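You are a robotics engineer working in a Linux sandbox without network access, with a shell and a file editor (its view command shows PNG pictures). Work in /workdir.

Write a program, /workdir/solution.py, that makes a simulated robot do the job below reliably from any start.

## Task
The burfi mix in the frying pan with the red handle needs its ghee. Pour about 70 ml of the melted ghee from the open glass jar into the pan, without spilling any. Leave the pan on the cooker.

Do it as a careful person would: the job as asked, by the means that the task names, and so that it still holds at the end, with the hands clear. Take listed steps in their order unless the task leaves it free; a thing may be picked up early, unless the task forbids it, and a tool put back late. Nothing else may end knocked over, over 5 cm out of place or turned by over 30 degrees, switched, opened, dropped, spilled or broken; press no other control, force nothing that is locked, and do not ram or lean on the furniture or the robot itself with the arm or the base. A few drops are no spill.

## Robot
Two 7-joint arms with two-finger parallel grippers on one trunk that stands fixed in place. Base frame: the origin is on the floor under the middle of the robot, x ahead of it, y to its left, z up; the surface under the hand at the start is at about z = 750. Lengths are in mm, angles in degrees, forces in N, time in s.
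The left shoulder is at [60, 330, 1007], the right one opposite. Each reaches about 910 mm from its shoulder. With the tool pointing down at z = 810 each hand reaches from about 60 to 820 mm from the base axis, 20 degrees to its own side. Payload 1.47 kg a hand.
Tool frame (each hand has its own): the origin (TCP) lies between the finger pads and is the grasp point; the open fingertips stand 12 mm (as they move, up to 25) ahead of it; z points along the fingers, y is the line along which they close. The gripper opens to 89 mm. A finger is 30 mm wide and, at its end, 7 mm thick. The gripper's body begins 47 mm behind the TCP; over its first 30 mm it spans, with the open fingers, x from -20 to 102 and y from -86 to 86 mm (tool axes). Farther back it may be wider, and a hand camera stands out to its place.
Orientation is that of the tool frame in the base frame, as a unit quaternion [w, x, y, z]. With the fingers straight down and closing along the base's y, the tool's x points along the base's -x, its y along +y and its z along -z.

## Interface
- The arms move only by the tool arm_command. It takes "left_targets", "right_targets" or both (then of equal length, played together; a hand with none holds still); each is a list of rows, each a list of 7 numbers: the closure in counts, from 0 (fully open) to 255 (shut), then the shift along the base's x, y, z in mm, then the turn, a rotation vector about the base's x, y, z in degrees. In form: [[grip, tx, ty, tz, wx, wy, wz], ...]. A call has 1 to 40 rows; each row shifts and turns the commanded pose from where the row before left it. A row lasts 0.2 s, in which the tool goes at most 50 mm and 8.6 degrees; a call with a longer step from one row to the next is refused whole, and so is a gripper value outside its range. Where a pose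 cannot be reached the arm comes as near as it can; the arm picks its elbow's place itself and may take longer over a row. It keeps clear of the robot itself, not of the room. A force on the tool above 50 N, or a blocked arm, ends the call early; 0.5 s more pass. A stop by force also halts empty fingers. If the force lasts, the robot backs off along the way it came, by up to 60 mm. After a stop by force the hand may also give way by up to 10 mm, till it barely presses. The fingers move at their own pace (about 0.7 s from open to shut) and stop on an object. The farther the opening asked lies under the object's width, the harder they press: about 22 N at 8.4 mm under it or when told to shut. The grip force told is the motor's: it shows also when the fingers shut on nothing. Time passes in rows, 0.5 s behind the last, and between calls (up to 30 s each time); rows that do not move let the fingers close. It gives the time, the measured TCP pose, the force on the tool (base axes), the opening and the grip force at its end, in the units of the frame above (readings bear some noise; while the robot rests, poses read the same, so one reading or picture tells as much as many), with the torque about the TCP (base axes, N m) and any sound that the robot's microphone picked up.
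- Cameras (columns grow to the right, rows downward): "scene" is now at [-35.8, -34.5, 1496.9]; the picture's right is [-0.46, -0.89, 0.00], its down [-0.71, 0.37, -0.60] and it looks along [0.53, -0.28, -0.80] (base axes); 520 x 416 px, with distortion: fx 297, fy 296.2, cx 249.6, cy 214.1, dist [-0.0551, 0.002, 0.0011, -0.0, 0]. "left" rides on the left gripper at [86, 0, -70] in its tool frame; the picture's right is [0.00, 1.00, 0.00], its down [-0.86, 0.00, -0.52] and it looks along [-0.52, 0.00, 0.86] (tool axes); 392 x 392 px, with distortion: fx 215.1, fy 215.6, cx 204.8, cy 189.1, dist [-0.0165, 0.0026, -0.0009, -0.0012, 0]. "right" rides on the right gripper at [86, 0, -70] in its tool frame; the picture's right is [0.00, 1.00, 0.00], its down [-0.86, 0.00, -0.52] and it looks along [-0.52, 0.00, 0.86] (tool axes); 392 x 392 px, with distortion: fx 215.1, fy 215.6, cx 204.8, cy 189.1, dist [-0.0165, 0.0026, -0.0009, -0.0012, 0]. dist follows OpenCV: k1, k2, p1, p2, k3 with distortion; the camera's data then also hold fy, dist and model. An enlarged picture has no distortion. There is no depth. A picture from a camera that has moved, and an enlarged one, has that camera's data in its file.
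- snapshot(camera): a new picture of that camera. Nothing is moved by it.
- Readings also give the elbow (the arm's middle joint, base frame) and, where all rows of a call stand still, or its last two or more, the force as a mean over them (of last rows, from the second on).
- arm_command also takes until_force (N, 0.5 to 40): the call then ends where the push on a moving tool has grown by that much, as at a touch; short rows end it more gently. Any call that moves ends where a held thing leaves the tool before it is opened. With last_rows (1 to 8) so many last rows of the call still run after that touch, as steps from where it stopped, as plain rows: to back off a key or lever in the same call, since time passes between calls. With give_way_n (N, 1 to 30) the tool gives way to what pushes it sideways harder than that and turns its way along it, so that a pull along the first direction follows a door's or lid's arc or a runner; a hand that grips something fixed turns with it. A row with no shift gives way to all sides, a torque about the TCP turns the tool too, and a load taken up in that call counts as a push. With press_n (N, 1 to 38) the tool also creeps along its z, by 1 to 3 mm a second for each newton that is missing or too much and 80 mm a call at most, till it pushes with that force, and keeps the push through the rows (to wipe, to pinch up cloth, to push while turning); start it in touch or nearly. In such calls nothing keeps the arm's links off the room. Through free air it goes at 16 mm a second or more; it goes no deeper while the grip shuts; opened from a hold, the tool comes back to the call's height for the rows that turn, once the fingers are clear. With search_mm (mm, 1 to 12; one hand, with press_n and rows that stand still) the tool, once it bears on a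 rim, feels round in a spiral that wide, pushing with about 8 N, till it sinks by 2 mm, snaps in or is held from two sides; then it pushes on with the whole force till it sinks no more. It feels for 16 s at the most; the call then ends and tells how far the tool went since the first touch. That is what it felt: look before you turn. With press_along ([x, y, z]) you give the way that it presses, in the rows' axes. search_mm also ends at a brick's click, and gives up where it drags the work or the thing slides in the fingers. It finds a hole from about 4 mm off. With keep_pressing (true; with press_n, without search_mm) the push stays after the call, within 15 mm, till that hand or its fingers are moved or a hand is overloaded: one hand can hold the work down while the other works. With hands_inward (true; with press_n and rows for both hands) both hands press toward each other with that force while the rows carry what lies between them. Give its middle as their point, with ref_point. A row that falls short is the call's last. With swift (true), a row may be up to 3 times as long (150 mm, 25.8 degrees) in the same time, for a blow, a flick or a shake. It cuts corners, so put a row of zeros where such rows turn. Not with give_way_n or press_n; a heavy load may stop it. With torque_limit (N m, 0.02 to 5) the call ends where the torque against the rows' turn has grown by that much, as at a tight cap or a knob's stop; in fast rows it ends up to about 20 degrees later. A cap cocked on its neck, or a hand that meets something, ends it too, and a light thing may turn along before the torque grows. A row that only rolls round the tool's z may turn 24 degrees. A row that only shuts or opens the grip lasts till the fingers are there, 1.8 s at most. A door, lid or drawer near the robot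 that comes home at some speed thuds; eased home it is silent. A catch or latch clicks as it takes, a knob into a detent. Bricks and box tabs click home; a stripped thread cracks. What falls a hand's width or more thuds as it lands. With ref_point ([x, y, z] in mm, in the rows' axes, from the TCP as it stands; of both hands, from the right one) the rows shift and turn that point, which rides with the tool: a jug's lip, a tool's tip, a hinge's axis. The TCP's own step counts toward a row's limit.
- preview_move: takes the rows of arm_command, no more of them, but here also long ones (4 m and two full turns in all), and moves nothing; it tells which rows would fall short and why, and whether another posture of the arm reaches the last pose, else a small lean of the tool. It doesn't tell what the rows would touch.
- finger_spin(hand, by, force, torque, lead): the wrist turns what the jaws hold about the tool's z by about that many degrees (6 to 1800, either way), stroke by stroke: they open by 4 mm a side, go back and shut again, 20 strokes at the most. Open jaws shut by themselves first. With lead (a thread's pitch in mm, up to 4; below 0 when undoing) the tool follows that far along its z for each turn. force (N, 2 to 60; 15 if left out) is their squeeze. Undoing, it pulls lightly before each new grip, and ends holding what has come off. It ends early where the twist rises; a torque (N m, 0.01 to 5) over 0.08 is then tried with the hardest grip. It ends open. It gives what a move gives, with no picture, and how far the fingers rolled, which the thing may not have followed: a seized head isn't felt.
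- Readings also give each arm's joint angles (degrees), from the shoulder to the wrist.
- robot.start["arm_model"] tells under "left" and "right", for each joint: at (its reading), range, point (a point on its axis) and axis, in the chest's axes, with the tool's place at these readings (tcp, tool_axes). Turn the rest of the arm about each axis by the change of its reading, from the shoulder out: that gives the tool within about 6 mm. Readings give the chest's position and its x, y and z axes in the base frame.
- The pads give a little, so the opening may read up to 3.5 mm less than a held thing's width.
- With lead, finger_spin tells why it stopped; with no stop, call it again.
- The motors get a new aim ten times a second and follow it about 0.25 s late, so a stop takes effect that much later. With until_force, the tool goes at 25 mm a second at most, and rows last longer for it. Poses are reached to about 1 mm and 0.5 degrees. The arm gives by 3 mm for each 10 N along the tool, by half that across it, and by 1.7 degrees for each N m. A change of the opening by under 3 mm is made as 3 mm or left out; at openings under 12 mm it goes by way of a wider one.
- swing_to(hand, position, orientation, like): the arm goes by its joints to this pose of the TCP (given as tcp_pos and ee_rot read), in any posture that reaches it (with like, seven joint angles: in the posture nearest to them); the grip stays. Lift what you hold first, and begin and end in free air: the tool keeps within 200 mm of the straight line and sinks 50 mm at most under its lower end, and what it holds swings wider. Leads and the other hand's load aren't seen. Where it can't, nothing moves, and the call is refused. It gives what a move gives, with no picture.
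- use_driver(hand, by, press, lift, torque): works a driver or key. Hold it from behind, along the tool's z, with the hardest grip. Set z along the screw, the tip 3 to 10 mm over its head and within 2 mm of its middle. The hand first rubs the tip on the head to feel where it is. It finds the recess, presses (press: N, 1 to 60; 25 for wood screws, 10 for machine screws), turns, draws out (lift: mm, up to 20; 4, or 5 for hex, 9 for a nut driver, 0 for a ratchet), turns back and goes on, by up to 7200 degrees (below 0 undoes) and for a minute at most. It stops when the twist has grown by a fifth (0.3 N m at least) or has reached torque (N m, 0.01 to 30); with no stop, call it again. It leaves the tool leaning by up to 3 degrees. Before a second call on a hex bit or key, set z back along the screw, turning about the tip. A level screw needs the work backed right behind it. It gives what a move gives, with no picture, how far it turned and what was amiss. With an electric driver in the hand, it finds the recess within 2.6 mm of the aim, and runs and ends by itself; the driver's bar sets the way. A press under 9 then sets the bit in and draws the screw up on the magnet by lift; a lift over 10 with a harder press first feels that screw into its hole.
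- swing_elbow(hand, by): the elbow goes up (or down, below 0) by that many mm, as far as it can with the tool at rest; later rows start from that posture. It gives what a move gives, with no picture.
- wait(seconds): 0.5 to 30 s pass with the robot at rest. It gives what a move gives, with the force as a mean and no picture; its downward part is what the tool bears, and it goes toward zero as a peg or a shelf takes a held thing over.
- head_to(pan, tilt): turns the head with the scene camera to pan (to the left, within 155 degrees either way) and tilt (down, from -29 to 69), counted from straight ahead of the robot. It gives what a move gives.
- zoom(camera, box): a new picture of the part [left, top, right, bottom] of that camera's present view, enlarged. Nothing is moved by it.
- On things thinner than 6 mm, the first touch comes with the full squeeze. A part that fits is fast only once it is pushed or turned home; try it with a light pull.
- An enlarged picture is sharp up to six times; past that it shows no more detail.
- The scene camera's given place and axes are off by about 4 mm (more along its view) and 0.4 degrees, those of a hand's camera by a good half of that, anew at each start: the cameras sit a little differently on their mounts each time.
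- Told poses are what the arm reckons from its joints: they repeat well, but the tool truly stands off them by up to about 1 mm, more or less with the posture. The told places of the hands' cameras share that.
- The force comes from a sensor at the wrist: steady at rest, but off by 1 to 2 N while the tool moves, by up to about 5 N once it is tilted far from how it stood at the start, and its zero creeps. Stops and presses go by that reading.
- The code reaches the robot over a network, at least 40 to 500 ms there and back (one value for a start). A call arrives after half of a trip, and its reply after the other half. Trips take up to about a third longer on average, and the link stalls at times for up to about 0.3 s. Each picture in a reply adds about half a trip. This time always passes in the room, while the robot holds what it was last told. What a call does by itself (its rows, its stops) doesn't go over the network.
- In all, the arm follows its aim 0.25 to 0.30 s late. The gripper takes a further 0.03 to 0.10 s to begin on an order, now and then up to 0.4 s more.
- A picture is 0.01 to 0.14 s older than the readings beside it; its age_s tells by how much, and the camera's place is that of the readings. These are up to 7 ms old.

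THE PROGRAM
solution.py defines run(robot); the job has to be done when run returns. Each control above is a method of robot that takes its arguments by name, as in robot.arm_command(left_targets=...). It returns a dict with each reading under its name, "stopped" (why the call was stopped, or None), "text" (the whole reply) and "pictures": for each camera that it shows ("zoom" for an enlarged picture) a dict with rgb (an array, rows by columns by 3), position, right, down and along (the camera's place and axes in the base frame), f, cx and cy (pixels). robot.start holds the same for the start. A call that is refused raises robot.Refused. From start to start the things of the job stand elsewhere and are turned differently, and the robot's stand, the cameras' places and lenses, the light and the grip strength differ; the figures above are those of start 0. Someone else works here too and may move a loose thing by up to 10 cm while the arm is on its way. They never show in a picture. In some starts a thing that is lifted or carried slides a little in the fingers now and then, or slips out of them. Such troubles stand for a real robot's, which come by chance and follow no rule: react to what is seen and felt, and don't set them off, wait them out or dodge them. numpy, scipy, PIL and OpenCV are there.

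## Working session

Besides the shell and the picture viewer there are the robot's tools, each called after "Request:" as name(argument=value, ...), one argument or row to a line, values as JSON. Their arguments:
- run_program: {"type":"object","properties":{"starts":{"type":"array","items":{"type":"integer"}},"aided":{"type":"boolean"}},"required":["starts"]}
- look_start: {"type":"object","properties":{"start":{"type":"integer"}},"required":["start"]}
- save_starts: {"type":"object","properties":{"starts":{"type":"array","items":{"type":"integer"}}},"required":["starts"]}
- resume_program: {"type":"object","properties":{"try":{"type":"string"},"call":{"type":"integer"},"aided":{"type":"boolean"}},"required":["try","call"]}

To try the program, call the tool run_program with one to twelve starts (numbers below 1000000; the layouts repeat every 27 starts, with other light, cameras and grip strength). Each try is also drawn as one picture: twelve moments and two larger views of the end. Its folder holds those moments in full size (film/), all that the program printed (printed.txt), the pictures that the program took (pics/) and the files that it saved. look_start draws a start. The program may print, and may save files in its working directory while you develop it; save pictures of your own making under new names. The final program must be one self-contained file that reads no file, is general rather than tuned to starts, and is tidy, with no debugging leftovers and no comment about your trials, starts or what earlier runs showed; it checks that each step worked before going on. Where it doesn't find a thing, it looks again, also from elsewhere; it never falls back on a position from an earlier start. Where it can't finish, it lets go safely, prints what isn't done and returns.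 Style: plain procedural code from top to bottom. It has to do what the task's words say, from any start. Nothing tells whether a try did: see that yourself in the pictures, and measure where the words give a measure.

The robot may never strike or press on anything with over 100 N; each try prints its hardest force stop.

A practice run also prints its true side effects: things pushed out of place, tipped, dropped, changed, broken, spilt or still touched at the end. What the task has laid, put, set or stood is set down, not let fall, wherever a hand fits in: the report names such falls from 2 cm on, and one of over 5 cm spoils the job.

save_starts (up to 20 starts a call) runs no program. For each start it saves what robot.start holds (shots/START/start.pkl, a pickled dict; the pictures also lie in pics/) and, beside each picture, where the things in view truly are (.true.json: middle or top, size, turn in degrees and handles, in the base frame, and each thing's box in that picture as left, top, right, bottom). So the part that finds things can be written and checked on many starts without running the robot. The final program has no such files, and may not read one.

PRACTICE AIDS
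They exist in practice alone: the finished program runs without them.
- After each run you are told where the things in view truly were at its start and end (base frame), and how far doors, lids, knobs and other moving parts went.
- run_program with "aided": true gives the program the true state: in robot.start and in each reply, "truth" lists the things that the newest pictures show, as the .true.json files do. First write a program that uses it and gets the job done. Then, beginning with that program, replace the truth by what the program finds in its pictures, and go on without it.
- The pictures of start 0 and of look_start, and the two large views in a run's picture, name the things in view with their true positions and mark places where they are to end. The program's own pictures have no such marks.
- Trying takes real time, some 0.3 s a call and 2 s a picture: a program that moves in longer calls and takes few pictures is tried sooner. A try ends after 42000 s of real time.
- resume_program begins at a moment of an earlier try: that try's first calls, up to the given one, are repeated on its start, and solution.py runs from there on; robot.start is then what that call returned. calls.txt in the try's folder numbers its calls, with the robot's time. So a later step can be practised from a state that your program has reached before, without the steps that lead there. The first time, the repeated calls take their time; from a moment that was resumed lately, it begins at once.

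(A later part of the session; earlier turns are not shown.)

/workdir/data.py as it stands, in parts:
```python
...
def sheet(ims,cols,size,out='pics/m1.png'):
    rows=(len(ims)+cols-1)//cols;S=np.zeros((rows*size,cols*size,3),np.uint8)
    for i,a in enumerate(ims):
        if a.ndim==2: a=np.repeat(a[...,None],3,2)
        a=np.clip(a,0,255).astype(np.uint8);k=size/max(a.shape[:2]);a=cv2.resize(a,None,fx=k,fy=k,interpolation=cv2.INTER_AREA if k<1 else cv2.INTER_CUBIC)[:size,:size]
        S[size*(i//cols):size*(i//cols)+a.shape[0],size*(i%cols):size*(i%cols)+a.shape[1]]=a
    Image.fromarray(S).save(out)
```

Request:
run_program(
  starts=[2012,2013,2014,2015,2016,2017,2018,2019,2020,2021,2022,2023],
)

```text
start 2012: the program ran to its end; ended at 62 s after 50 calls; force stops 0; side effects: none; picture: runs/043_start2012/film.png
truly, at the start (base frame, mm): ghee jar middle [360.0, 164.0, 799.0], turned 108.0 degrees; frying pan middle [552.0, -131.0, 854.0], turned 114.0 degrees; heat key middle [315.0, -252.0, 811.0], slid to -0.0 (shut 0.0, open 0.0); power key middle [315.0, -275.0, 811.0], slid to -0.0 (shut 0.0, open 0.0); plus key middle [315.0, -48.0, 811.0], slid to -0.0 (shut 0.0, open 0.0); minus key middle [315.0, -25.0, 811.0], slid to -0.0 (shut 0.0, open 0.0); induction cooker middle [482.0, -150.0, 781.0], turned 90.0 degrees; ghee jar lid middle [270.0, 210.0, 757.0], turned 90.0 degrees
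truly, at the end (base frame, mm): ghee jar middle [369.0, 163.0, 799.0], turned 100.0 degrees; frying pan middle [552.0, -131.0, 854.0], turned 114.0 degrees; ghee jar lid middle [270.0, 210.0, 757.0], turned 90.0 degrees; minus key middle [315.0, -25.0, 811.0], slid to -0.0 (shut 0.0, open 0.0); wooden paddle middle [382.0, 313.0, 755.0], turned 90.0 degrees; mixer jar lid middle [278.0, 325.0, 769.0], turned 90.0 degrees; plus key middle [315.0, -48.0, 811.0], slid to -0.0 (shut 0.0, open 0.0); speed knob middle [284.0, 427.0, 800.0], turned to 0.0 degrees (shut 0.0, open 120.0); burfi portion middle [467.0, 349.0, 771.0]; white plate middle [549.0, 155.0, 760.0], turned 90.0 degrees; mixer grinder middle [334.0, 513.0, 816.0], turned -30.0 degrees; wooden board middle [525.0, 375.0, 756.0], turned 93.0 degrees; burfi portion middle [523.0, 408.0, 772.0]; burfi portion middle [578.0, 359.0, 771.0]; induction cooker middle [482.0, -150.0, 781.0], turned 90.0 degrees; heat key middle [315.0, -252.0, 811.0], slid to -0.0 (shut 0.0, open 0.0)
truly, parts that move: heat key slides from 0 (shut) to 0 (open) mm: -0 at the start, -0 to -0 on the way, -0 at the end; power key slides from 0 (shut) to 0 (open) mm: -0 at the start, -0 to -0 on the way, -0 at the end; plus key slides from 0 (shut) to 0 (open) mm: -0 at the start, -0 to -0 on the way, -0 at the end; minus key slides from 0 (shut) to 0 (open) mm: -0 at the start, -0 to -0 on the way, -0 at the end; speed knob turns from 0 (shut) to 120 (open) degrees: 0 at the start, 0 to 0 on the way, 0 at the end
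Poured about 68 ml of ghee into the pan.

start 2013: the program ran to its end; ended at 57 s after 42 calls; force stops 0; side effects: none; picture: runs/043_start2013/film.png
truly, at the start (base frame, mm): ghee jar middle [377.0, 65.0, 799.0], turned 179.0 degrees; frying pan middle [539.0, -164.0, 854.0], turned -44.0 degrees; heat key middle [365.0, -252.0, 811.0], slid to -0.0 (shut 0.0, open 0.0); power key middle [365.0, -275.0, 811.0], slid to -0.0 (shut 0.0, open 0.0); plus key middle [365.0, -48.0, 811.0], slid to -0.0 (shut 0.0, open 0.0); minus key middle [365.0, -25.0, 811.0], slid to -0.0 (shut 0.0, open 0.0); ghee jar lid middle [320.0, 210.0, 757.0], turned 90.0 degrees; induction cooker middle [532.0, -150.0, 781.0], turned 90.0 degrees; mixer jar lid middle [328.0, 325.0, 769.0], turned 90.0 degrees; wooden paddle middle [432.0, 313.0, 755.0], turned 90.0 degrees; speed knob middle [334.0, 427.0, 800.0], turned to 0.0 degrees (shut 0.0, open 120.0); ghee lump middle [512.0, -372.0, 763.0]; burfi portion middle [517.0, 349.0, 771.0]; checked towel middle [355.0, -442.0, 754.0], its own corners [[412.0, -548.0, 751.0], [410.0, -324.0, 751.0], [291.0, -340.0, 763.0], [294.0, -559.0, 757.0]], 34% lying open; white plate middle [599.0, 155.0, 760.0], turned 90.0 degrees
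truly, at the end (base frame, mm): ghee jar middle [378.0, 64.0, 799.0], turned 180.0 degrees; frying pan middle [539.0, -164.0, 854.0], turned -44.0 degrees; minus key middle [365.0, -25.0, 811.0], slid to -0.0 (shut 0.0, open 0.0); plus key middle [365.0, -48.0, 811.0], slid to -0.0 (shut 0.0, open 0.0); ghee jar lid middle [320.0, 210.0, 757.0], turned 90.0 degrees; wooden paddle middle [432.0, 313.0, 755.0], turned 90.0 degrees; mixer jar lid middle [328.0, 325.0, 769.0], turned 90.0 degrees; white plate middle [599.0, 155.0, 760.0], turned 90.0 degrees; induction cooker middle [532.0, -150.0, 781.0], turned 90.0 degrees; mixer grinder middle [384.0, 513.0, 816.0], turned -30.0 degrees; speed knob middle [334.0, 427.0, 800.0], turned to 0.0 degrees (shut 0.0, open 120.0); burfi portion middle [517.0, 349.0, 771.0]; wooden board middle [575.0, 375.0, 756.0], turned 93.0 degrees; burfi portion middle [628.0, 359.0, 771.0]; burfi portion middle [573.0, 408.0, 772.0]
truly, parts that move: heat key slides from 0 (shut) to 0 (open) mm: -0 at the start, -0 to -0 on the way, -0 at the end; power key slides from 0 (shut) to 0 (open) mm: -0 at the start, -0 to -0 on the way, -0 at the end; plus key slides from 0 (shut) to 0 (open) mm: -0 at the start, -0 to -0 on the way, -0 at the end; minus key slides from 0 (shut) to 0 (open) mm: -0 at the start, -0 to -0 on the way, -0 at the end; speed knob turns from 0 (shut) to 120 (open) degrees: 0 at the start, 0 to 0 on the way, 0 at the end
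Poured about 68 ml of ghee into the pan.

start 2014: the program ran to its end; ended at 81 s after 51 calls; force stops 0; side effects: none; picture: runs/043_start2014/film.png
truly, at the start (base frame, mm): ghee jar middle [238.0, -51.0, 799.0], turned 157.0 degrees; frying pan middle [532.0, -134.0, 854.0], turned -146.0 degrees; minus key middle [315.0, -25.0, 811.0], slid to -0.0 (shut 0.0, open 0.0); plus key middle [315.0, -48.0, 811.0], slid to -0.0 (shut 0.0, open 0.0); heat key middle [315.0, -252.0, 811.0], slid to -0.0 (shut 0.0, open 0.0); power key middle [315.0, -275.0, 811.0], slid to -0.0 (shut 0.0, open 0.0); ghee jar lid middle [270.0, 210.0, 757.0], turned 90.0 degrees; white plate middle [549.0, 155.0, 760.0], turned 90.0 degrees; wooden paddle middle [382.0, 312.0, 755.0], turned 90.0 degrees; induction cooker middle [482.0, -150.0, 781.0], turned 90.0 degrees; mixer jar lid middle [278.0, 325.0, 769.0], turned 90.0 degrees; burfi portion middle [468.0, 349.0, 771.0]
truly, at the end (base frame, mm): ghee jar middle [239.0, -48.0, 799.0], turned 159.0 degrees; frying pan middle [532.0, -134.0, 854.0], turned -145.0 degrees; plus key middle [315.0, -48.0, 811.0], slid to -0.0 (shut 0.0, open 0.0); minus key middle [315.0, -25.0, 811.0], slid to -0.0 (shut 0.0, open 0.0); heat key middle [315.0, -252.0, 811.0], slid to -0.0 (shut 0.0, open 0.0); power key middle [315.0, -275.0, 811.0], slid to -0.0 (shut 0.0, open 0.0); ghee jar lid middle [270.0, 210.0, 757.0], turned 90.0 degrees; mixer grinder middle [334.0, 513.0, 816.0], turned -30.0 degrees; induction cooker middle [482.0, -150.0, 781.0], turned 90.0 degrees; speed knob middle [284.0, 427.0, 800.0], turned to 0.0 degrees (shut 0.0, open 120.0); mixer jar lid middle [278.0, 325.0,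 769.0], turned 90.0 degrees; burfi portion middle [468.0, 349.0, 771.0]; burfi portion middle [523.0, 407.0, 772.0]; wooden paddle middle [382.0, 312.0, 755.0], turned 90.0 degrees; checked towel middle [305.0, -442.0, 754.0], its own corners [[362.0, -548.0, 751.0], [359.0, -324.0, 751.0], [240.0, -340.0, 763.0], [244.0, -559.0, 757.0]], 34% lying open
truly, parts that move: minus key slides from 0 (shut) to 0 (open) mm: -0 at the start, -0 to -0 on the way, -0 at the end; plus key slides from 0 (shut) to 0 (open) mm: -0 at the start, -0 to -0 on the way, -0 at the end; heat key slides from 0 (shut) to 0 (open) mm: -0 at the start, -0 to -0 on the way, -0 at the end; power key slides from 0 (shut) to 0 (open) mm: -0 at the start, -0 to -0 on the way, -0 at the end; speed knob turns from 0 (shut) to 120 (open) degrees: 0 at the start, 0 to 0 on the way, 0 at the end
Poured about 72 ml of ghee into the pan.

start 2015: the program ran to its end; ended at 59 s after 42 calls; force stops 0; side effects: spilled 2 ml, and the words allow no drop; picture: runs/043_start2015/film.png
truly, at the start (base frame, mm): ghee jar middle [243.0, 121.0, 799.0], turned -127.0 degrees; frying pan middle [457.0, -119.0, 854.0], turned 82.0 degrees; heat key middle [315.0, -202.0, 811.0], slid to -0.0 (shut 0.0, open 0.0); power key middle [315.0, -225.0, 811.0], slid to -0.0 (shut 0.0, open 0.0); minus key middle [314.0, 25.0, 811.0], slid to -0.0 (shut 0.0, open 0.0); plus key middle [314.0, 2.0, 811.0], slid to -0.0 (shut 0.0, open 0.0); induction cooker middle [482.0, -100.0, 781.0], turned 90.0 degrees; ghee lump middle [462.0, -322.0, 763.0]; polythene sheet middle [523.0, -317.0, 764.0], its own corners [[585.0, -359.0, 771.0], [513.0, -244.0, 776.0], [515.0, -257.0, 777.0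], [568.0, -358.0, 797.0]], 44% lying open; flowered plate middle [487.0, -341.0, 760.0], turned 90.0 degrees; checked towel middle [305.0, -392.0, 754.0], its own corners [[362.0, -498.0, 751.0], [360.0, -274.0, 751.0], [241.0, -290.0, 763.0], [244.0, -509.0, 757.0]], 34% lying open; ghee jar lid middle [270.0, 260.0, 757.0], turned 90.0 degrees
truly, at the end (base frame, mm): ghee jar middle [242.0, 120.0, 799.0], turned -128.0 degrees; frying pan middle [460.0, -127.0, 854.0], turned 82.0 degrees; minus key middle [314.0, 25.0, 811.0], slid to -0.0 (shut 0.0, open 0.0); plus key middle [314.0, 2.0, 811.0], slid to -0.0 (shut 0.0, open 0.0); ghee jar lid middle [270.0, 260.0, 757.0], turned 90.0 degrees; mixer jar lid middle [278.0, 375.0, 769.0], turned 90.0 degrees; mixer grinder middle [333.0, 563.0, 816.0], turned -30.0 degrees; wooden paddle middle [382.0, 363.0, 755.0], turned 90.0 degrees; speed knob middle [284.0, 477.0, 800.0], turned to 0.0 degrees (shut 0.0, open 120.0); heat key middle [315.0, -202.0, 811.0], slid to -0.0 (shut 0.0, open 0.0); power key middle [315.0, -225.0, 811.0], slid to -0.0 (shut 0.0, open 0.0); induction cooker middle [482.0, -100.0, 781.0], turned 90.0 degrees; white plate middle [549.0, 205.0, 760.0], turned 90.0 degrees; burfi portion middle [467.0, 399.0, 771.0]; burfi portion middle [523.0, 458.0, 772.0]; wooden board middle [525.0, 425.0, 756.0], turned 93.0 degrees
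truly, parts that move: heat key slides from 0 (shut) to 0 (open) mm: -0 at the start, -0 to -0 on the way, -0 at the end; power key slides from 0 (shut) to 0 (open) mm: -0 at the start, -0 to -0 on the way, -0 at the end; minus key slides from 0 (shut) to 0 (open) mm: -0 at the start, -0 to -0 on the way, -0 at the end; plus key slides from 0 (shut) to 0 (open) mm: -0 at the start, -0 to -0 on the way, -0 at the end; speed knob turns from 0 (shut) to 120 (open) degrees: 0 at the start, 0 to 0 on the way, 0 at the end
Poured about 72 ml of ghee into the pan.

start 2016: the program ran to its end; ended at 72 s after 42 calls; force stops 0; side effects: none; picture: runs/043_start2016/film.png
truly, at the start (base frame, mm): ghee jar middle [348.0, 137.0, 799.0], turned 31.0 degrees; frying pan middle [551.0, -155.0, 854.0], turned -174.0 degrees; heat key middle [415.0, -202.0, 811.0], slid to -0.0 (shut 0.0, open 0.0); power key middle [415.0, -225.0, 811.0], slid to -0.0 (shut 0.0, open 0.0); minus key middle [415.0, 25.0, 811.0], slid to -0.0 (shut 0.0, open 0.0); plus key middle [415.0, 2.0, 811.0], slid to -0.0 (shut 0.0, open 0.0); ghee jar lid middle [370.0, 260.0, 757.0], turned 90.0 degrees; induction cooker middle [582.0, -100.0, 781.0], turned 90.0 degrees; mixer jar lid middle [378.0, 375.0, 769.0], turned 90.0 degrees; wooden paddle middle [482.0, 362.0, 755.0], turned 90.0 degrees; ghee lump middle [562.0, -322.0, 763.0]
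truly, at the end (base frame, mm): ghee jar middle [349.0, 138.0, 799.0], turned 32.0 degrees; frying pan middle [551.0, -155.0, 854.0], turned -174.0 degrees; minus key middle [415.0, 25.0, 811.0], slid to -0.0 (shut 0.0, open 0.0); ghee jar lid middle [370.0, 260.0, 757.0], turned 90.0 degrees; plus key middle [415.0, 2.0, 811.0], slid to -0.0 (shut 0.0, open 0.0); mixer jar lid middle [378.0, 375.0, 769.0], turned 90.0 degrees; wooden paddle middle [482.0, 362.0, 755.0], turned 90.0 degrees; speed knob middle [384.0, 477.0, 800.0], turned to 0.0 degrees (shut 0.0, open 120.0); mixer grinder middle [434.0, 563.0, 816.0], turned -30.0 degrees; heat key middle [415.0, -202.0, 811.0], slid to -0.0 (shut 0.0, open 0.0); power key middle [415.0, -225.0, 811.0], slid to -0.0 (shut 0.0, open 0.0); white plate middle [649.0, 205.0, 760.0], turned 90.0 degrees; induction cooker middle [582.0, -100.0, 781.0], turned 90.0 degrees; burfi portion middle [568.0, 399.0, 771.0]
truly, parts that move: heat key slides from 0 (shut) to 0 (open) mm: -0 at the start, -0 to -0 on the way, -0 at the end; power key slides from 0 (shut) to 0 (open) mm: -0 at the start, -0 to -0 on the way, -0 at the end; minus key slides from 0 (shut) to 0 (open) mm: -0 at the start, -0 to -0 on the way, -0 at the end; plus key slides from 0 (shut) to 0 (open) mm: -0 at the start, -0 to -0 on the way, -0 at the end; speed knob turns from 0 (shut) to 120 (open) degrees: 0 at the start, 0 to 0 on the way, 0 at the end
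Poured about 71 ml of ghee into the pan.

start 2017: the program ran to its end; ended at 75 s after 51 calls; force stops 0; side effects: none; picture: runs/043_start2017/film.png
truly, at the start (base frame, mm): ghee jar middle [367.0, 164.0, 799.0], turned 148.0 degrees; frying pan middle [576.0, -98.0, 854.0], turned 24.0 degrees; heat key middle [415.0, -202.0, 811.0], slid to -0.0 (shut 0.0, open 0.0); power key middle [415.0, -225.0, 811.0], slid to -0.0 (shut 0.0, open 0.0); ghee jar lid middle [370.0, 260.0, 757.0], turned 90.0 degrees; minus key middle [414.0, 25.0, 811.0], slid to -0.0 (shut 0.0, open 0.0); plus key middle [414.0, 2.0, 811.0], slid to -0.0 (shut 0.0, open 0.0); mixer jar lid middle [378.0, 375.0, 769.0], turned 90.0 degrees; wooden paddle middle [482.0, 363.0, 755.0], turned 90.0 degrees; speed knob middle [384.0, 477.0, 800.0], turned to 0.0 degrees (shut 0.0, open 120.0); burfi portion middle [567.0, 399.0, 771.0]; white plate middle [649.0, 205.0, 760.0], turned 90.0 degrees; induction cooker middle [582.0, -100.0, 781.0], turned 90.0 degrees
truly, at the end (base frame, mm): ghee jar middle [366.0, 164.0, 799.0], turned 147.0 degrees; frying pan middle [576.0, -98.0, 854.0], turned 24.0 degrees; ghee jar lid middle [370.0, 260.0, 757.0], turned 90.0 degrees; minus key middle [414.0, 25.0, 811.0], slid to -0.0 (shut 0.0, open 0.0); plus key middle [414.0, 2.0, 811.0], slid to -0.0 (shut 0.0, open 0.0); mixer jar lid middle [378.0, 375.0, 769.0], turned 90.0 degrees; wooden paddle middle [482.0, 363.0, 755.0], turned 90.0 degrees; speed knob middle [384.0, 477.0, 800.0], turned to 0.0 degrees (shut 0.0, open 120.0); mixer grinder middle [433.0, 563.0, 816.0], turned -30.0 degrees; burfi portion middle [567.0, 399.0, 771.0]; white plate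 middle [649.0, 205.0, 760.0], turned 90.0 degrees; induction cooker middle [582.0, -100.0, 781.0], turned 90.0 degrees; wooden board middle [625.0, 425.0, 756.0], turned 93.0 degrees
truly, parts that move: heat key slides from 0 (shut) to 0 (open) mm: -0 at the start, -0 to -0 on the way, -0 at the end; power key slides from 0 (shut) to 0 (open) mm: -0 at the start, -0 to -0 on the way, -0 at the end; minus key slides from 0 (shut) to 0 (open) mm: -0 at the start, -0 to -0 on the way, -0 at the end; plus key slides from 0 (shut) to 0 (open) mm: -0 at the start, -0 to -0 on the way, -0 at the end; speed knob turns from 0 (shut) to 120 (open) degrees: 0 at the start, 0 to 0 on the way, 0 at the end
Poured about 68 ml of ghee into the pan.

start 2018: the program ran to its end; ended at 96 s after 57 calls; force stops 0; side effects: none; picture: runs/043_start2018/film.png
truly, at the start (base frame, mm): ghee jar middle [318.0, 68.0, 799.0], turned -136.0 degrees; frying pan middle [497.0, -193.0, 854.0], turned -176.0 degrees; heat key middle [365.0, -252.0, 811.0], slid to -0.0 (shut 0.0, open 0.0); power key middle [365.0, -275.0, 811.0], slid to -0.0 (shut 0.0, open 0.0); plus key middle [365.0, -48.0, 811.0], slid to -0.0 (shut 0.0, open 0.0); minus key middle [365.0, -25.0, 811.0], slid to -0.0 (shut 0.0, open 0.0); induction cooker middle [532.0, -150.0, 781.0], turned 90.0 degrees; ghee jar lid middle [320.0, 210.0, 757.0], turned 90.0 degrees; wooden paddle middle [432.0, 313.0, 755.0], turned 90.0 degrees; mixer jar lid middle [328.0, 325.0, 769.0], turned 90.0 degrees; ghee lump middle [512.0, -372.0, 763.0]
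truly, at the end (base frame, mm): ghee jar middle [325.0, 76.0, 799.0], turned -125.0 degrees; frying pan middle [497.0, -193.0, 854.0], turned -176.0 degrees; minus key middle [365.0, -25.0, 811.0], slid to -0.0 (shut 0.0, open 0.0); plus key middle [365.0, -48.0, 811.0], slid to -0.0 (shut 0.0, open 0.0); ghee jar lid middle [320.0, 210.0, 757.0], turned 90.0 degrees; mixer jar lid middle [328.0, 325.0, 769.0], turned 90.0 degrees; wooden paddle middle [432.0, 313.0, 755.0], turned 90.0 degrees; mixer grinder middle [384.0, 513.0, 816.0], turned -30.0 degrees; speed knob middle [334.0, 427.0, 800.0], turned to 0.0 degrees (shut 0.0, open 120.0); white plate middle [599.0, 155.0, 760.0], turned 90.0 degrees; heat key middle [365.0, -252.0, 811.0], slid to -0.0 (shut 0.0, open 0.0); induction cooker middle [532.0, -150.0, 781.0], turned 90.0 degrees; burfi portion middle [517.0, 349.0, 771.0]; wooden board middle [575.0, 375.0, 756.0], turned 93.0 degrees
truly, parts that move: heat key slides from 0 (shut) to 0 (open) mm: -0 at the start, -0 to -0 on the way, -0 at the end; power key slides from 0 (shut) to 0 (open) mm: -0 at the start, -0 to -0 on the way, -0 at the end; plus key slides from 0 (shut) to 0 (open) mm: -0 at the start, -0 to -0 on the way, -0 at the end; minus key slides from 0 (shut) to 0 (open) mm: -0 at the start, -0 to -0 on the way, -0 at the end; speed knob turns from 0 (shut) to 120 (open) degrees: 0 at the start, 0 to 0 on the way, 0 at the end
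Poured about 69 ml of ghee into the pan.

start 2019: the program ran to its end; ended at 68 s after 42 calls; force stops 0; side effects: none; picture: runs/043_start2019/film.png
truly, at the start (base frame, mm): ghee jar middle [263.0, 113.0, 799.0], turned -104.0 degrees; frying pan middle [534.0, -153.0, 854.0], turned 69.0 degrees; heat key middle [315.0, -252.0, 811.0], slid to -0.0 (shut 0.0, open 0.0); power key middle [315.0, -275.0, 811.0], slid to -0.0 (shut 0.0, open 0.0); plus key middle [315.0, -48.0, 811.0], slid to -0.0 (shut 0.0, open 0.0); minus key middle [315.0, -25.0, 811.0], slid to -0.0 (shut 0.0, open 0.0); induction cooker middle [482.0, -150.0, 781.0], turned 90.0 degrees; ghee lump middle [462.0, -372.0, 763.0]; ghee jar lid middle [270.0, 210.0, 757.0], turned 90.0 degrees; polythene sheet middle [523.0, -367.0, 764.0], its own corners [[585.0, -409.0, 771.0], [513.0, -294.0, 776.0], [515.0, -307.0, 777.0], [568.0, -408.0, 797.0]], 44% lying open; flowered plate middle [487.0, -391.0, 760.0], turned 90.0 degrees
truly, at the end (base frame, mm): ghee jar middle [264.0, 110.0, 799.0], turned -104.0 degrees; frying pan middle [534.0, -153.0, 854.0], turned 69.0 degrees; ghee jar lid middle [270.0, 210.0, 757.0], turned 90.0 degrees; minus key middle [315.0, -25.0, 811.0], slid to -0.0 (shut 0.0, open 0.0); plus key middle [315.0, -48.0, 811.0], slid to -0.0 (shut 0.0, open 0.0); mixer jar lid middle [278.0, 325.0, 769.0], turned 90.0 degrees; wooden paddle middle [382.0, 313.0, 755.0], turned 90.0 degrees; mixer grinder middle [334.0, 513.0, 816.0], turned -30.0 degrees; speed knob middle [284.0, 427.0, 800.0], turned to 0.0 degrees (shut 0.0, open 120.0); white plate middle [549.0, 155.0, 760.0], turned 90.0 degrees; burfi portion middle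 [467.0, 349.0, 771.0]; heat key middle [315.0, -252.0, 811.0], slid to -0.0 (shut 0.0, open 0.0); induction cooker middle [482.0, -150.0, 781.0], turned 90.0 degrees; burfi portion middle [523.0, 408.0, 772.0]
truly, parts that move: heat key slides from 0 (shut) to 0 (open) mm: -0 at the start, -0 to -0 on the way, -0 at the end; power key slides from 0 (shut) to 0 (open) mm: -0 at the start, -0 to -0 on the way, -0 at the end; plus key slides from 0 (shut) to 0 (open) mm: -0 at the start, -0 to -0 on the way, -0 at the end; minus key slides from 0 (shut) to 0 (open) mm: -0 at the start, -0 to -0 on the way, -0 at the end; speed knob turns from 0 (shut) to 120 (open) degrees: 0 at the start, 0 to 0 on the way, 0 at the end
Poured about 77 ml of ghee into the pan.

start 2020: the program ran to its end; ended at 90 s after 68 calls; force stops 0; side effects: none; picture: runs/043_start2020/film.png
truly, at the start (base frame, mm): ghee jar middle [326.0, 105.0, 799.0], turned 81.0 degrees; frying pan middle [471.0, -117.0, 854.0], turned 173.0 degrees; plus key middle [364.0, -48.0, 811.0], slid to -0.0 (shut 0.0, open 0.0); minus key middle [364.0, -25.0, 811.0], slid to -0.0 (shut 0.0, open 0.0); heat key middle [364.0, -252.0, 811.0], slid to -0.0 (shut 0.0, open 0.0); ghee jar lid middle [320.0, 210.0, 757.0], turned 90.0 degrees; power key middle [364.0, -275.0, 811.0], slid to -0.0 (shut 0.0, open 0.0); mixer jar lid middle [328.0, 325.0, 769.0], turned 90.0 degrees; wooden paddle middle [432.0, 312.0, 755.0], turned 90.0 degrees; induction cooker middle [532.0, -150.0, 781.0], turned 90.0 degrees; speed knob middle [334.0, 427.0, 800.0], turned to 0.0 degrees (shut 0.0, open 120.0); burfi portion middle [518.0, 349.0, 771.0]; white plate middle [599.0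, 155.0, 760.0], turned 90.0 degrees; mixer grinder middle [384.0, 513.0, 816.0], turned -30.0 degrees
truly, at the end (base frame, mm): ghee jar middle [332.0, 100.0, 799.0], turned 85.0 degrees; frying pan middle [471.0, -117.0, 854.0], turned 173.0 degrees; ghee jar lid middle [320.0, 210.0, 757.0], turned 90.0 degrees; minus key middle [365.0, -25.0, 811.0], slid to -0.0 (shut 0.0, open 0.0); plus key middle [365.0, -48.0, 811.0], slid to -0.0 (shut 0.0, open 0.0); mixer jar lid middle [328.0, 325.0, 769.0], turned 90.0 degrees; wooden paddle middle [432.0, 312.0, 755.0], turned 90.0 degrees; speed knob middle [334.0, 427.0, 800.0], turned to 0.0 degrees (shut 0.0, open 120.0); mixer grinder middle [384.0, 513.0, 816.0], turned -30.0 degrees; white plate middle [599.0, 155.0, 760.0], turned 90.0 degrees; burfi portion middle [518.0, 349.0, 771.0]; induction cooker middle [532.0, -150.0, 781.0], turned 90.0 degrees; wooden board middle [575.0, 375.0, 756.0], turned 93.0 degrees; burfi portion middle [573.0, 407.0, 772.0]; burfi portion middle [628.0, 358.0, 771.0]
truly, parts that move: plus key slides from 0 (shut) to 0 (open) mm: -0 at the start, -0 to -0 on the way, -0 at the end; minus key slides from 0 (shut) to 0 (open) mm: -0 at the start, -0 to -0 on the way, -0 at the end; heat key slides from 0 (shut) to 0 (open) mm: -0 at the start, -0 to -0 on the way, -0 at the end; power key slides from 0 (shut) to 0 (open) mm: -0 at the start, -0 to -0 on the way, -0 at the end; speed knob turns from 0 (shut) to 120 (open) degrees: 0 at the start, 0 to 0 on the way, 0 at the end
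Poured about 68 ml of ghee into the pan.

start 2021: the program ran to its end; ended at 57 s after 44 calls; force stops 0; side effects: none; picture: runs/043_start2021/film.png
truly, at the start (base frame, mm): ghee jar middle [413.0, 207.0, 799.0], turned 52.0 degrees; frying pan middle [509.0, -150.0, 854.0], turned -170.0 degrees; minus key middle [364.0, 25.0, 811.0], slid to -0.0 (shut 0.0, open 0.0); heat key middle [365.0, -202.0, 811.0], slid to -0.0 (shut 0.0, open 0.0); power key middle [365.0, -225.0, 811.0], slid to -0.0 (shut 0.0, open 0.0); plus key middle [364.0, 2.0, 811.0], slid to -0.0 (shut 0.0, open 0.0); ghee jar lid middle [320.0, 260.0, 757.0], turned 90.0 degrees; induction cooker middle [532.0, -100.0, 781.0], turned 90.0 degrees; wooden paddle middle [432.0, 363.0, 755.0], turned 90.0 degrees; mixer jar lid middle [328.0, 375.0, 769.0], turned 90.0 degrees; white plate middle [599.0, 205.0, 760.0], turned 90.0 degrees; ghee lump middle [512.0, -322.0, 763.0]
truly, at the end (base frame, mm): ghee jar middle [413.0, 208.0, 799.0], turned 51.0 degrees; frying pan middle [509.0, -150.0, 854.0], turned -170.0 degrees; ghee jar lid middle [320.0, 260.0, 757.0], turned 90.0 degrees; minus key middle [364.0, 25.0, 811.0], slid to -0.0 (shut 0.0, open 0.0); wooden paddle middle [432.0, 363.0, 755.0], turned 90.0 degrees; mixer jar lid middle [328.0, 375.0, 769.0], turned 90.0 degrees; plus key middle [364.0, 2.0, 811.0], slid to -0.0 (shut 0.0, open 0.0); speed knob middle [334.0, 477.0, 800.0], turned to 0.0 degrees (shut 0.0, open 120.0); burfi portion middle [517.0, 399.0, 771.0]; white plate middle [599.0, 205.0, 760.0], turned 90.0 degrees; mixer grinder middle [383.0, 563.0, 816.0], turned -30.0 degrees; wooden board middle [575.0, 425.0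, 756.0], turned 93.0 degrees; burfi portion middle [573.0, 458.0, 772.0]; burfi portion middle [628.0, 409.0, 771.0]; induction cooker middle [532.0, -100.0, 781.0], turned 90.0 degrees; burfi ball middle [733.0, 361.0, 769.0], turned 160.0 degrees
truly, parts that move: minus key slides from 0 (shut) to 0 (open) mm: -0 at the start, -0 to -0 on the way, -0 at the end; heat key slides from 0 (shut) to 0 (open) mm: -0 at the start, -0 to -0 on the way, -0 at the end; power key slides from 0 (shut) to 0 (open) mm: -0 at the start, -0 to -0 on the way, -0 at the end; plus key slides from 0 (shut) to 0 (open) mm: -0 at the start, -0 to -0 on the way, -0 at the end; speed knob turns from 0 (shut) to 120 (open) degrees: 0 at the start, 0 to 0 on the way, 0 at the end
Poured about 73 ml of ghee into the pan.

start 2022: the program ran to its end; ended at 96 s after 75 calls; force stops 0; side effects: spilled 2 ml, and the words allow no drop; picture: runs/043_start2022/film.png
truly, at the start (base frame, mm): ghee jar middle [312.0, 28.0, 799.0], turned 136.0 degrees; frying pan middle [581.0, -236.0, 854.0], turned -163.0 degrees; heat key middle [365.0, -302.0, 811.0], slid to -0.0 (shut 0.0, open 0.0); power key middle [365.0, -325.0, 811.0], slid to -0.0 (shut 0.0, open 0.0); minus key middle [365.0, -75.0, 811.0], slid to -0.0 (shut 0.0, open 0.0); plus key middle [365.0, -98.0, 811.0], slid to -0.0 (shut 0.0, open 0.0); ghee jar lid middle [320.0, 160.0, 757.0], turned 90.0 degrees; wooden paddle middle [432.0, 262.0, 755.0], turned 90.0 degrees
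truly, at the end (base frame, mm): ghee jar middle [329.0, 46.0, 799.0], turned 125.0 degrees; frying pan middle [581.0, -236.0, 854.0], turned -163.0 degrees; ghee jar lid middle [320.0, 160.0, 757.0], turned 90.0 degrees; minus key middle [365.0, -75.0, 811.0], slid to -0.0 (shut 0.0, open 0.0); plus key middle [365.0, -98.0, 811.0], slid to -0.0 (shut 0.0, open 0.0); mixer jar lid middle [328.0, 275.0, 769.0], turned 90.0 degrees; wooden paddle middle [432.0, 262.0, 755.0], turned 90.0 degrees; mixer grinder middle [384.0, 463.0, 816.0], turned -30.0 degrees; speed knob middle [334.0, 377.0, 800.0], turned to 0.0 degrees (shut 0.0, open 120.0); white plate middle [599.0, 105.0, 760.0], turned 90.0 degrees; burfi portion middle [518.0, 299.0, 771.0]; heat key middle [365.0, -302.0, 811.0], slid to -0.0 (shut 0.0, open 0.0); induction cooker middle [532.0, -200.0, 781.0], turned 90.0 degrees; wooden board middle [575.0, 325.0, 756.0], turned 93.0 degrees
truly, parts that move: heat key slides from 0 (shut) to 0 (open) mm: -0 at the start, -0 to -0 on the way, -0 at the end; power key slides from 0 (shut) to 0 (open) mm: -0 at the start, -0 to -0 on the way, -0 at the end; minus key slides from 0 (shut) to 0 (open) mm: -0 at the start, -0 to -0 on the way, -0 at the end; plus key slides from 0 (shut) to 0 (open) mm: -0 at the start, -0 to -0 on the way, -0 at the end; speed knob turns from 0 (shut) to 120 (open) degrees: 0 at the start, 0 to 0 on the way, 0 at the end
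Poured about 70 ml of ghee into the pan.

start 2023: the program ran to its end; ended at 56 s after 42 calls; force stops 0; side effects: none; picture: runs/043_start2023/film.png
truly, at the start (base frame, mm): ghee jar middle [338.0, 76.0, 799.0], turned -122.0 degrees; frying pan middle [639.0, -155.0, 854.0], turned 163.0 degrees; minus key middle [415.0, -25.0, 811.0], slid to -0.0 (shut 0.0, open 0.0); ghee jar lid middle [370.0, 210.0, 757.0], turned 90.0 degrees; plus key middle [415.0, -48.0, 811.0], slid to -0.0 (shut 0.0, open 0.0); heat key middle [415.0, -252.0, 811.0], slid to -0.0 (shut 0.0, open 0.0); power key middle [415.0, -275.0, 811.0], slid to -0.0 (shut 0.0, open 0.0); mixer jar lid middle [378.0, 325.0, 769.0], turned 90.0 degrees; wooden paddle middle [482.0, 313.0, 755.0], turned 90.0 degrees; speed knob middle [384.0, 427.0, 800.0], turned to 0.0 degrees (shut 0.0, open 120.0); burfi portion middle [567.0, 349.0, 771.0]; induction cooker middle [582.0, -150.0, 781.0], turned 90.0 degrees
truly, at the end (base frame, mm): ghee jar middle [340.0, 75.0, 799.0], turned -115.0 degrees; frying pan middle [639.0, -155.0, 854.0], turned 163.0 degrees; minus key middle [415.0, -25.0, 811.0], slid to -0.0 (shut 0.0, open 0.0); plus key middle [415.0, -48.0, 811.0], slid to -0.0 (shut 0.0, open 0.0); ghee jar lid middle [370.0, 210.0, 757.0], turned 90.0 degrees; mixer jar lid middle [378.0, 325.0, 769.0], turned 90.0 degrees; wooden paddle middle [482.0, 313.0, 755.0], turned 90.0 degrees; mixer grinder middle [434.0, 513.0, 816.0], turned -30.0 degrees; speed knob middle [384.0, 427.0, 800.0], turned to 0.0 degrees (shut 0.0, open 120.0); induction cooker middle [582.0, -150.0, 781.0], turned 90.0 degrees; white plate middle [649.0, 155.0, 760.0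], turned 90.0 degrees; burfi portion middle [567.0, 349.0, 771.0]
truly, parts that move: minus key slides from 0 (shut) to 0 (open) mm: -0 at the start, -0 to -0 on the way, -0 at the end; plus key slides from 0 (shut) to 0 (open) mm: -0 at the start, -0 to -0 on the way, -0 at the end; heat key slides from 0 (shut) to 0 (open) mm: -0 at the start, -0 to -0 on the way, -0 at the end; power key slides from 0 (shut) to 0 (open) mm: -0 at the start, -0 to -0 on the way, -0 at the end; speed knob turns from 0 (shut) to 120 (open) degrees: 0 at the start, 0 to 0 on the way, 0 at the end
Poured about 69 ml of ghee into the pan.
```

```bash
cd /workdir; for s in 2022 2020 2018 2014 2017; do echo $s $(awk '{printf "%s:%s ", $2, substr($4,1,3)}' runs/043_start$s/calls.txt); done; python3 relook.py runs/043_start2022 runs/043_start2020 2>&1 | cut -c1-140; python3 - <<'E'
from data import *
F=sorted(glob.glob('runs/043_start2022/pics/*zoom.png'))[1:]
ims=[]
for f in F:
    a=np.array(Image.open(f).convert('RGB'));a=np.ascontiguousarray(np.clip((a/255.)**0.75*265,0,255).astype(np.uint8));cv2.putText(a,f[-12:-9],(5,25),0,.8,(255,0,0),2);ims.append(a)
sheet(ims,5,360)
E
```

```text
2022 3.6:arm 3.7:sna 3.9:sna 4.0:zoo 9.7:swi 9.8:pre 12.0:arm 12.1:sna 16.4:arm 16.5:sna 20.0:arm 20.1:sna 21.8:arm 21.9:sna 22.0:zoo 24.0:arm 24.1:pre 25.8:arm 26.9:wai 28.0:wai 29.6:arm 31.0:swi 31.9:swi 32.0:sna 32.2:zoo 32.4:pre 34.6:arm 34.7:sna 39.1:arm 39.2:sna 42.6:arm 42.8:sna 44.6:arm 44.7:sna 44.9:zoo 47.2:arm 48.3:wai 49.9:arm 50.0:pre 51.1:arm 51.2:sna 55.5:arm 55.6:sna 59.1:arm 59.2:sna 60.5:arm 60.6:sna 60.8:zoo 64.3:arm 64.4:pre 67.9:arm 68.0:sna 69.3:arm 69.4:sna 69.5:zoo 70.7:arm 70.8:sna 71.0:zoo 72.4:arm 72.5:sna 72.6:zoo 72.9:sna 81.6:arm 82.8:arm 82.9:sna 83.1:zoo 84.3:wai 88.0:arm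 90.5:arm 90.6:sna 90.8:zoo 92.0:wai 93.3:arm 95.7:arm 95.8:sna
2020 3.2:arm 3.3:sna 3.5:sna 3.7:zoo 9.4:swi 9.6:pre 12.0:arm 12.1:sna 16.5:arm 16.6:sna 20.3:arm 20.4:sna 22.1:arm 22.2:sna 22.4:zoo 24.2:arm 25.3:wai 27.2:arm 27.3:pre 28.4:arm 28.6:sna 33.2:arm 33.3:sna 36.9:arm 37.0:sna 38.9:arm 39.1:sna 39.2:zoo 41.2:arm 42.3:wai 44.2:arm 44.3:pre 45.6:arm 45.7:sna 50.1:arm 50.2:sna 53.8:arm 53.9:sna 55.8:arm 55.9:sna 56.1:zoo 59.7:arm 59.9:pre 62.5:arm 62.6:sna 63.6:arm 63.7:sna 63.9:zoo 65.1:arm 65.2:sna 65.4:zoo 67.0:arm 67.1:sna 67.3:zoo 67.7:sna 76.4:arm 77.7:arm 77.8:sna 78.0:zoo 79.3:wai 82.3:arm 84.8:arm 84.9:sna 85.1:zoo 86.3:wai 87.6:arm 90.0:arm 90.2:sna
2018 3.6:arm 4.0:sna 4.6:sna 5.2:zoo 11.3:swi 11.8:pre 14.5:arm 14.9:sna 19.8:arm 20.2:sna 24.1:arm 24.5:sna 25.9:arm 27.9:arm 28.4:sna 29.0:zoo 31.2:arm 32.6:wai 34.8:arm 35.2:pre 36.7:arm 37.1:sna 41.8:arm 42.2:sna 46.1:arm 46.7:sna 48.0:arm 50.1:arm 50.5:sna 51.1:zoo 55.2:arm 55.6:pre 58.7:arm 59.1:sna 60.7:arm 61.1:sna 61.7:zoo 63.4:arm 63.8:sna 64.4:zoo 66.3:arm 66.7:sna 67.3:zoo 68.0:sna 77.2:arm 78.7:arm 79.1:sna 79.7:zoo 81.5:wai 85.0:arm 88.0:arm 88.4:sna 89.0:zoo 90.6:wai 92.2:arm 94.7:arm 95.1:sna
2014 3.8:arm 4.1:sna 4.6:sna 5.2:zoo 11.2:swi 11.6:pre 12.0:pre 14.7:arm 15.0:sna 18.5:arm 20.0:wai 21.5:arm 21.9:pre 22.4:pre 22.8:pre 24.1:arm 24.5:sna 29.2:arm 29.6:sna 33.5:arm 33.8:sna 36.0:arm 36.4:sna 36.9:zoo 40.9:arm 41.4:pre 44.8:arm 45.1:sna 46.4:arm 46.9:sna 47.4:zoo 49.2:arm 49.6:sna 50.1:zoo 52.0:arm 52.4:sna 53.0:zoo 53.6:sna 62.7:arm 64.2:arm 64.6:sna 65.2:zoo 66.9:wai 70.4:arm 73.4:arm 73.8:sna 74.3:zoo 76.0:wai 77.3:arm 80.1:arm 80.4:sna
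2017 2.4:arm 2.7:sna 3.2:sna 3.8:zoo 9.7:swi 10.1:pre 13.2:arm 13.6:sna 18.3:arm 18.6:sna 22.4:arm 22.8:sna 24.9:arm 25.3:sna 25.8:zoo 29.7:arm 30.1:pre 33.2:arm 33.5:sna 35.0:arm 35.5:sna 35.9:zoo 37.5:arm 37.9:sna 38.4:zoo 40.1:arm 40.5:sna 41.0:zoo 41.6:sna 50.6:arm 52.1:arm 52.4:sna 52.9:zoo 54.3:arm 54.6:sna 55.1:zoo 56.7:arm 57.1:sna 57.5:zoo 59.4:arm 59.6:sna 60.2:zoo 61.8:wai 65.2:arm 68.3:arm 68.6:sna 69.1:zoo 70.7:wai 71.9:arm 74.7:arm 75.0:sna
2022/pics/018_zoom.png pitch 31.2 ring(tool) [26.7  1.1 -4.7] s 0.77 0.30 lean -0.7 side 0.1 pivot -0.9 ml 92
Traceback (most recent call last):
  File "/workdir/relook.py", line 16, in <module>
    n=int(f[-12:-9]);p=load(f);q=load(f'{d}/pics/{n-1:03d}_right.png')
                                 ~~~~^^^^^^^^^^^^^^^^^^^^^^^^^^^^^^^^^
  File "/workdir/relook.py", line 5, in load
    j=json.load(open(f.replace('.png','.json')));p={k:(np.array(v) if isinstance(v,list) else v) for k,v in j.items()}
                ~~~~^^^^^^^^^^^^^^^^^^^^^^^^^^^
FileNotFoundError: [Errno 2] No such file or directory: 'runs/043_start2022/pics/029_right.json'
```

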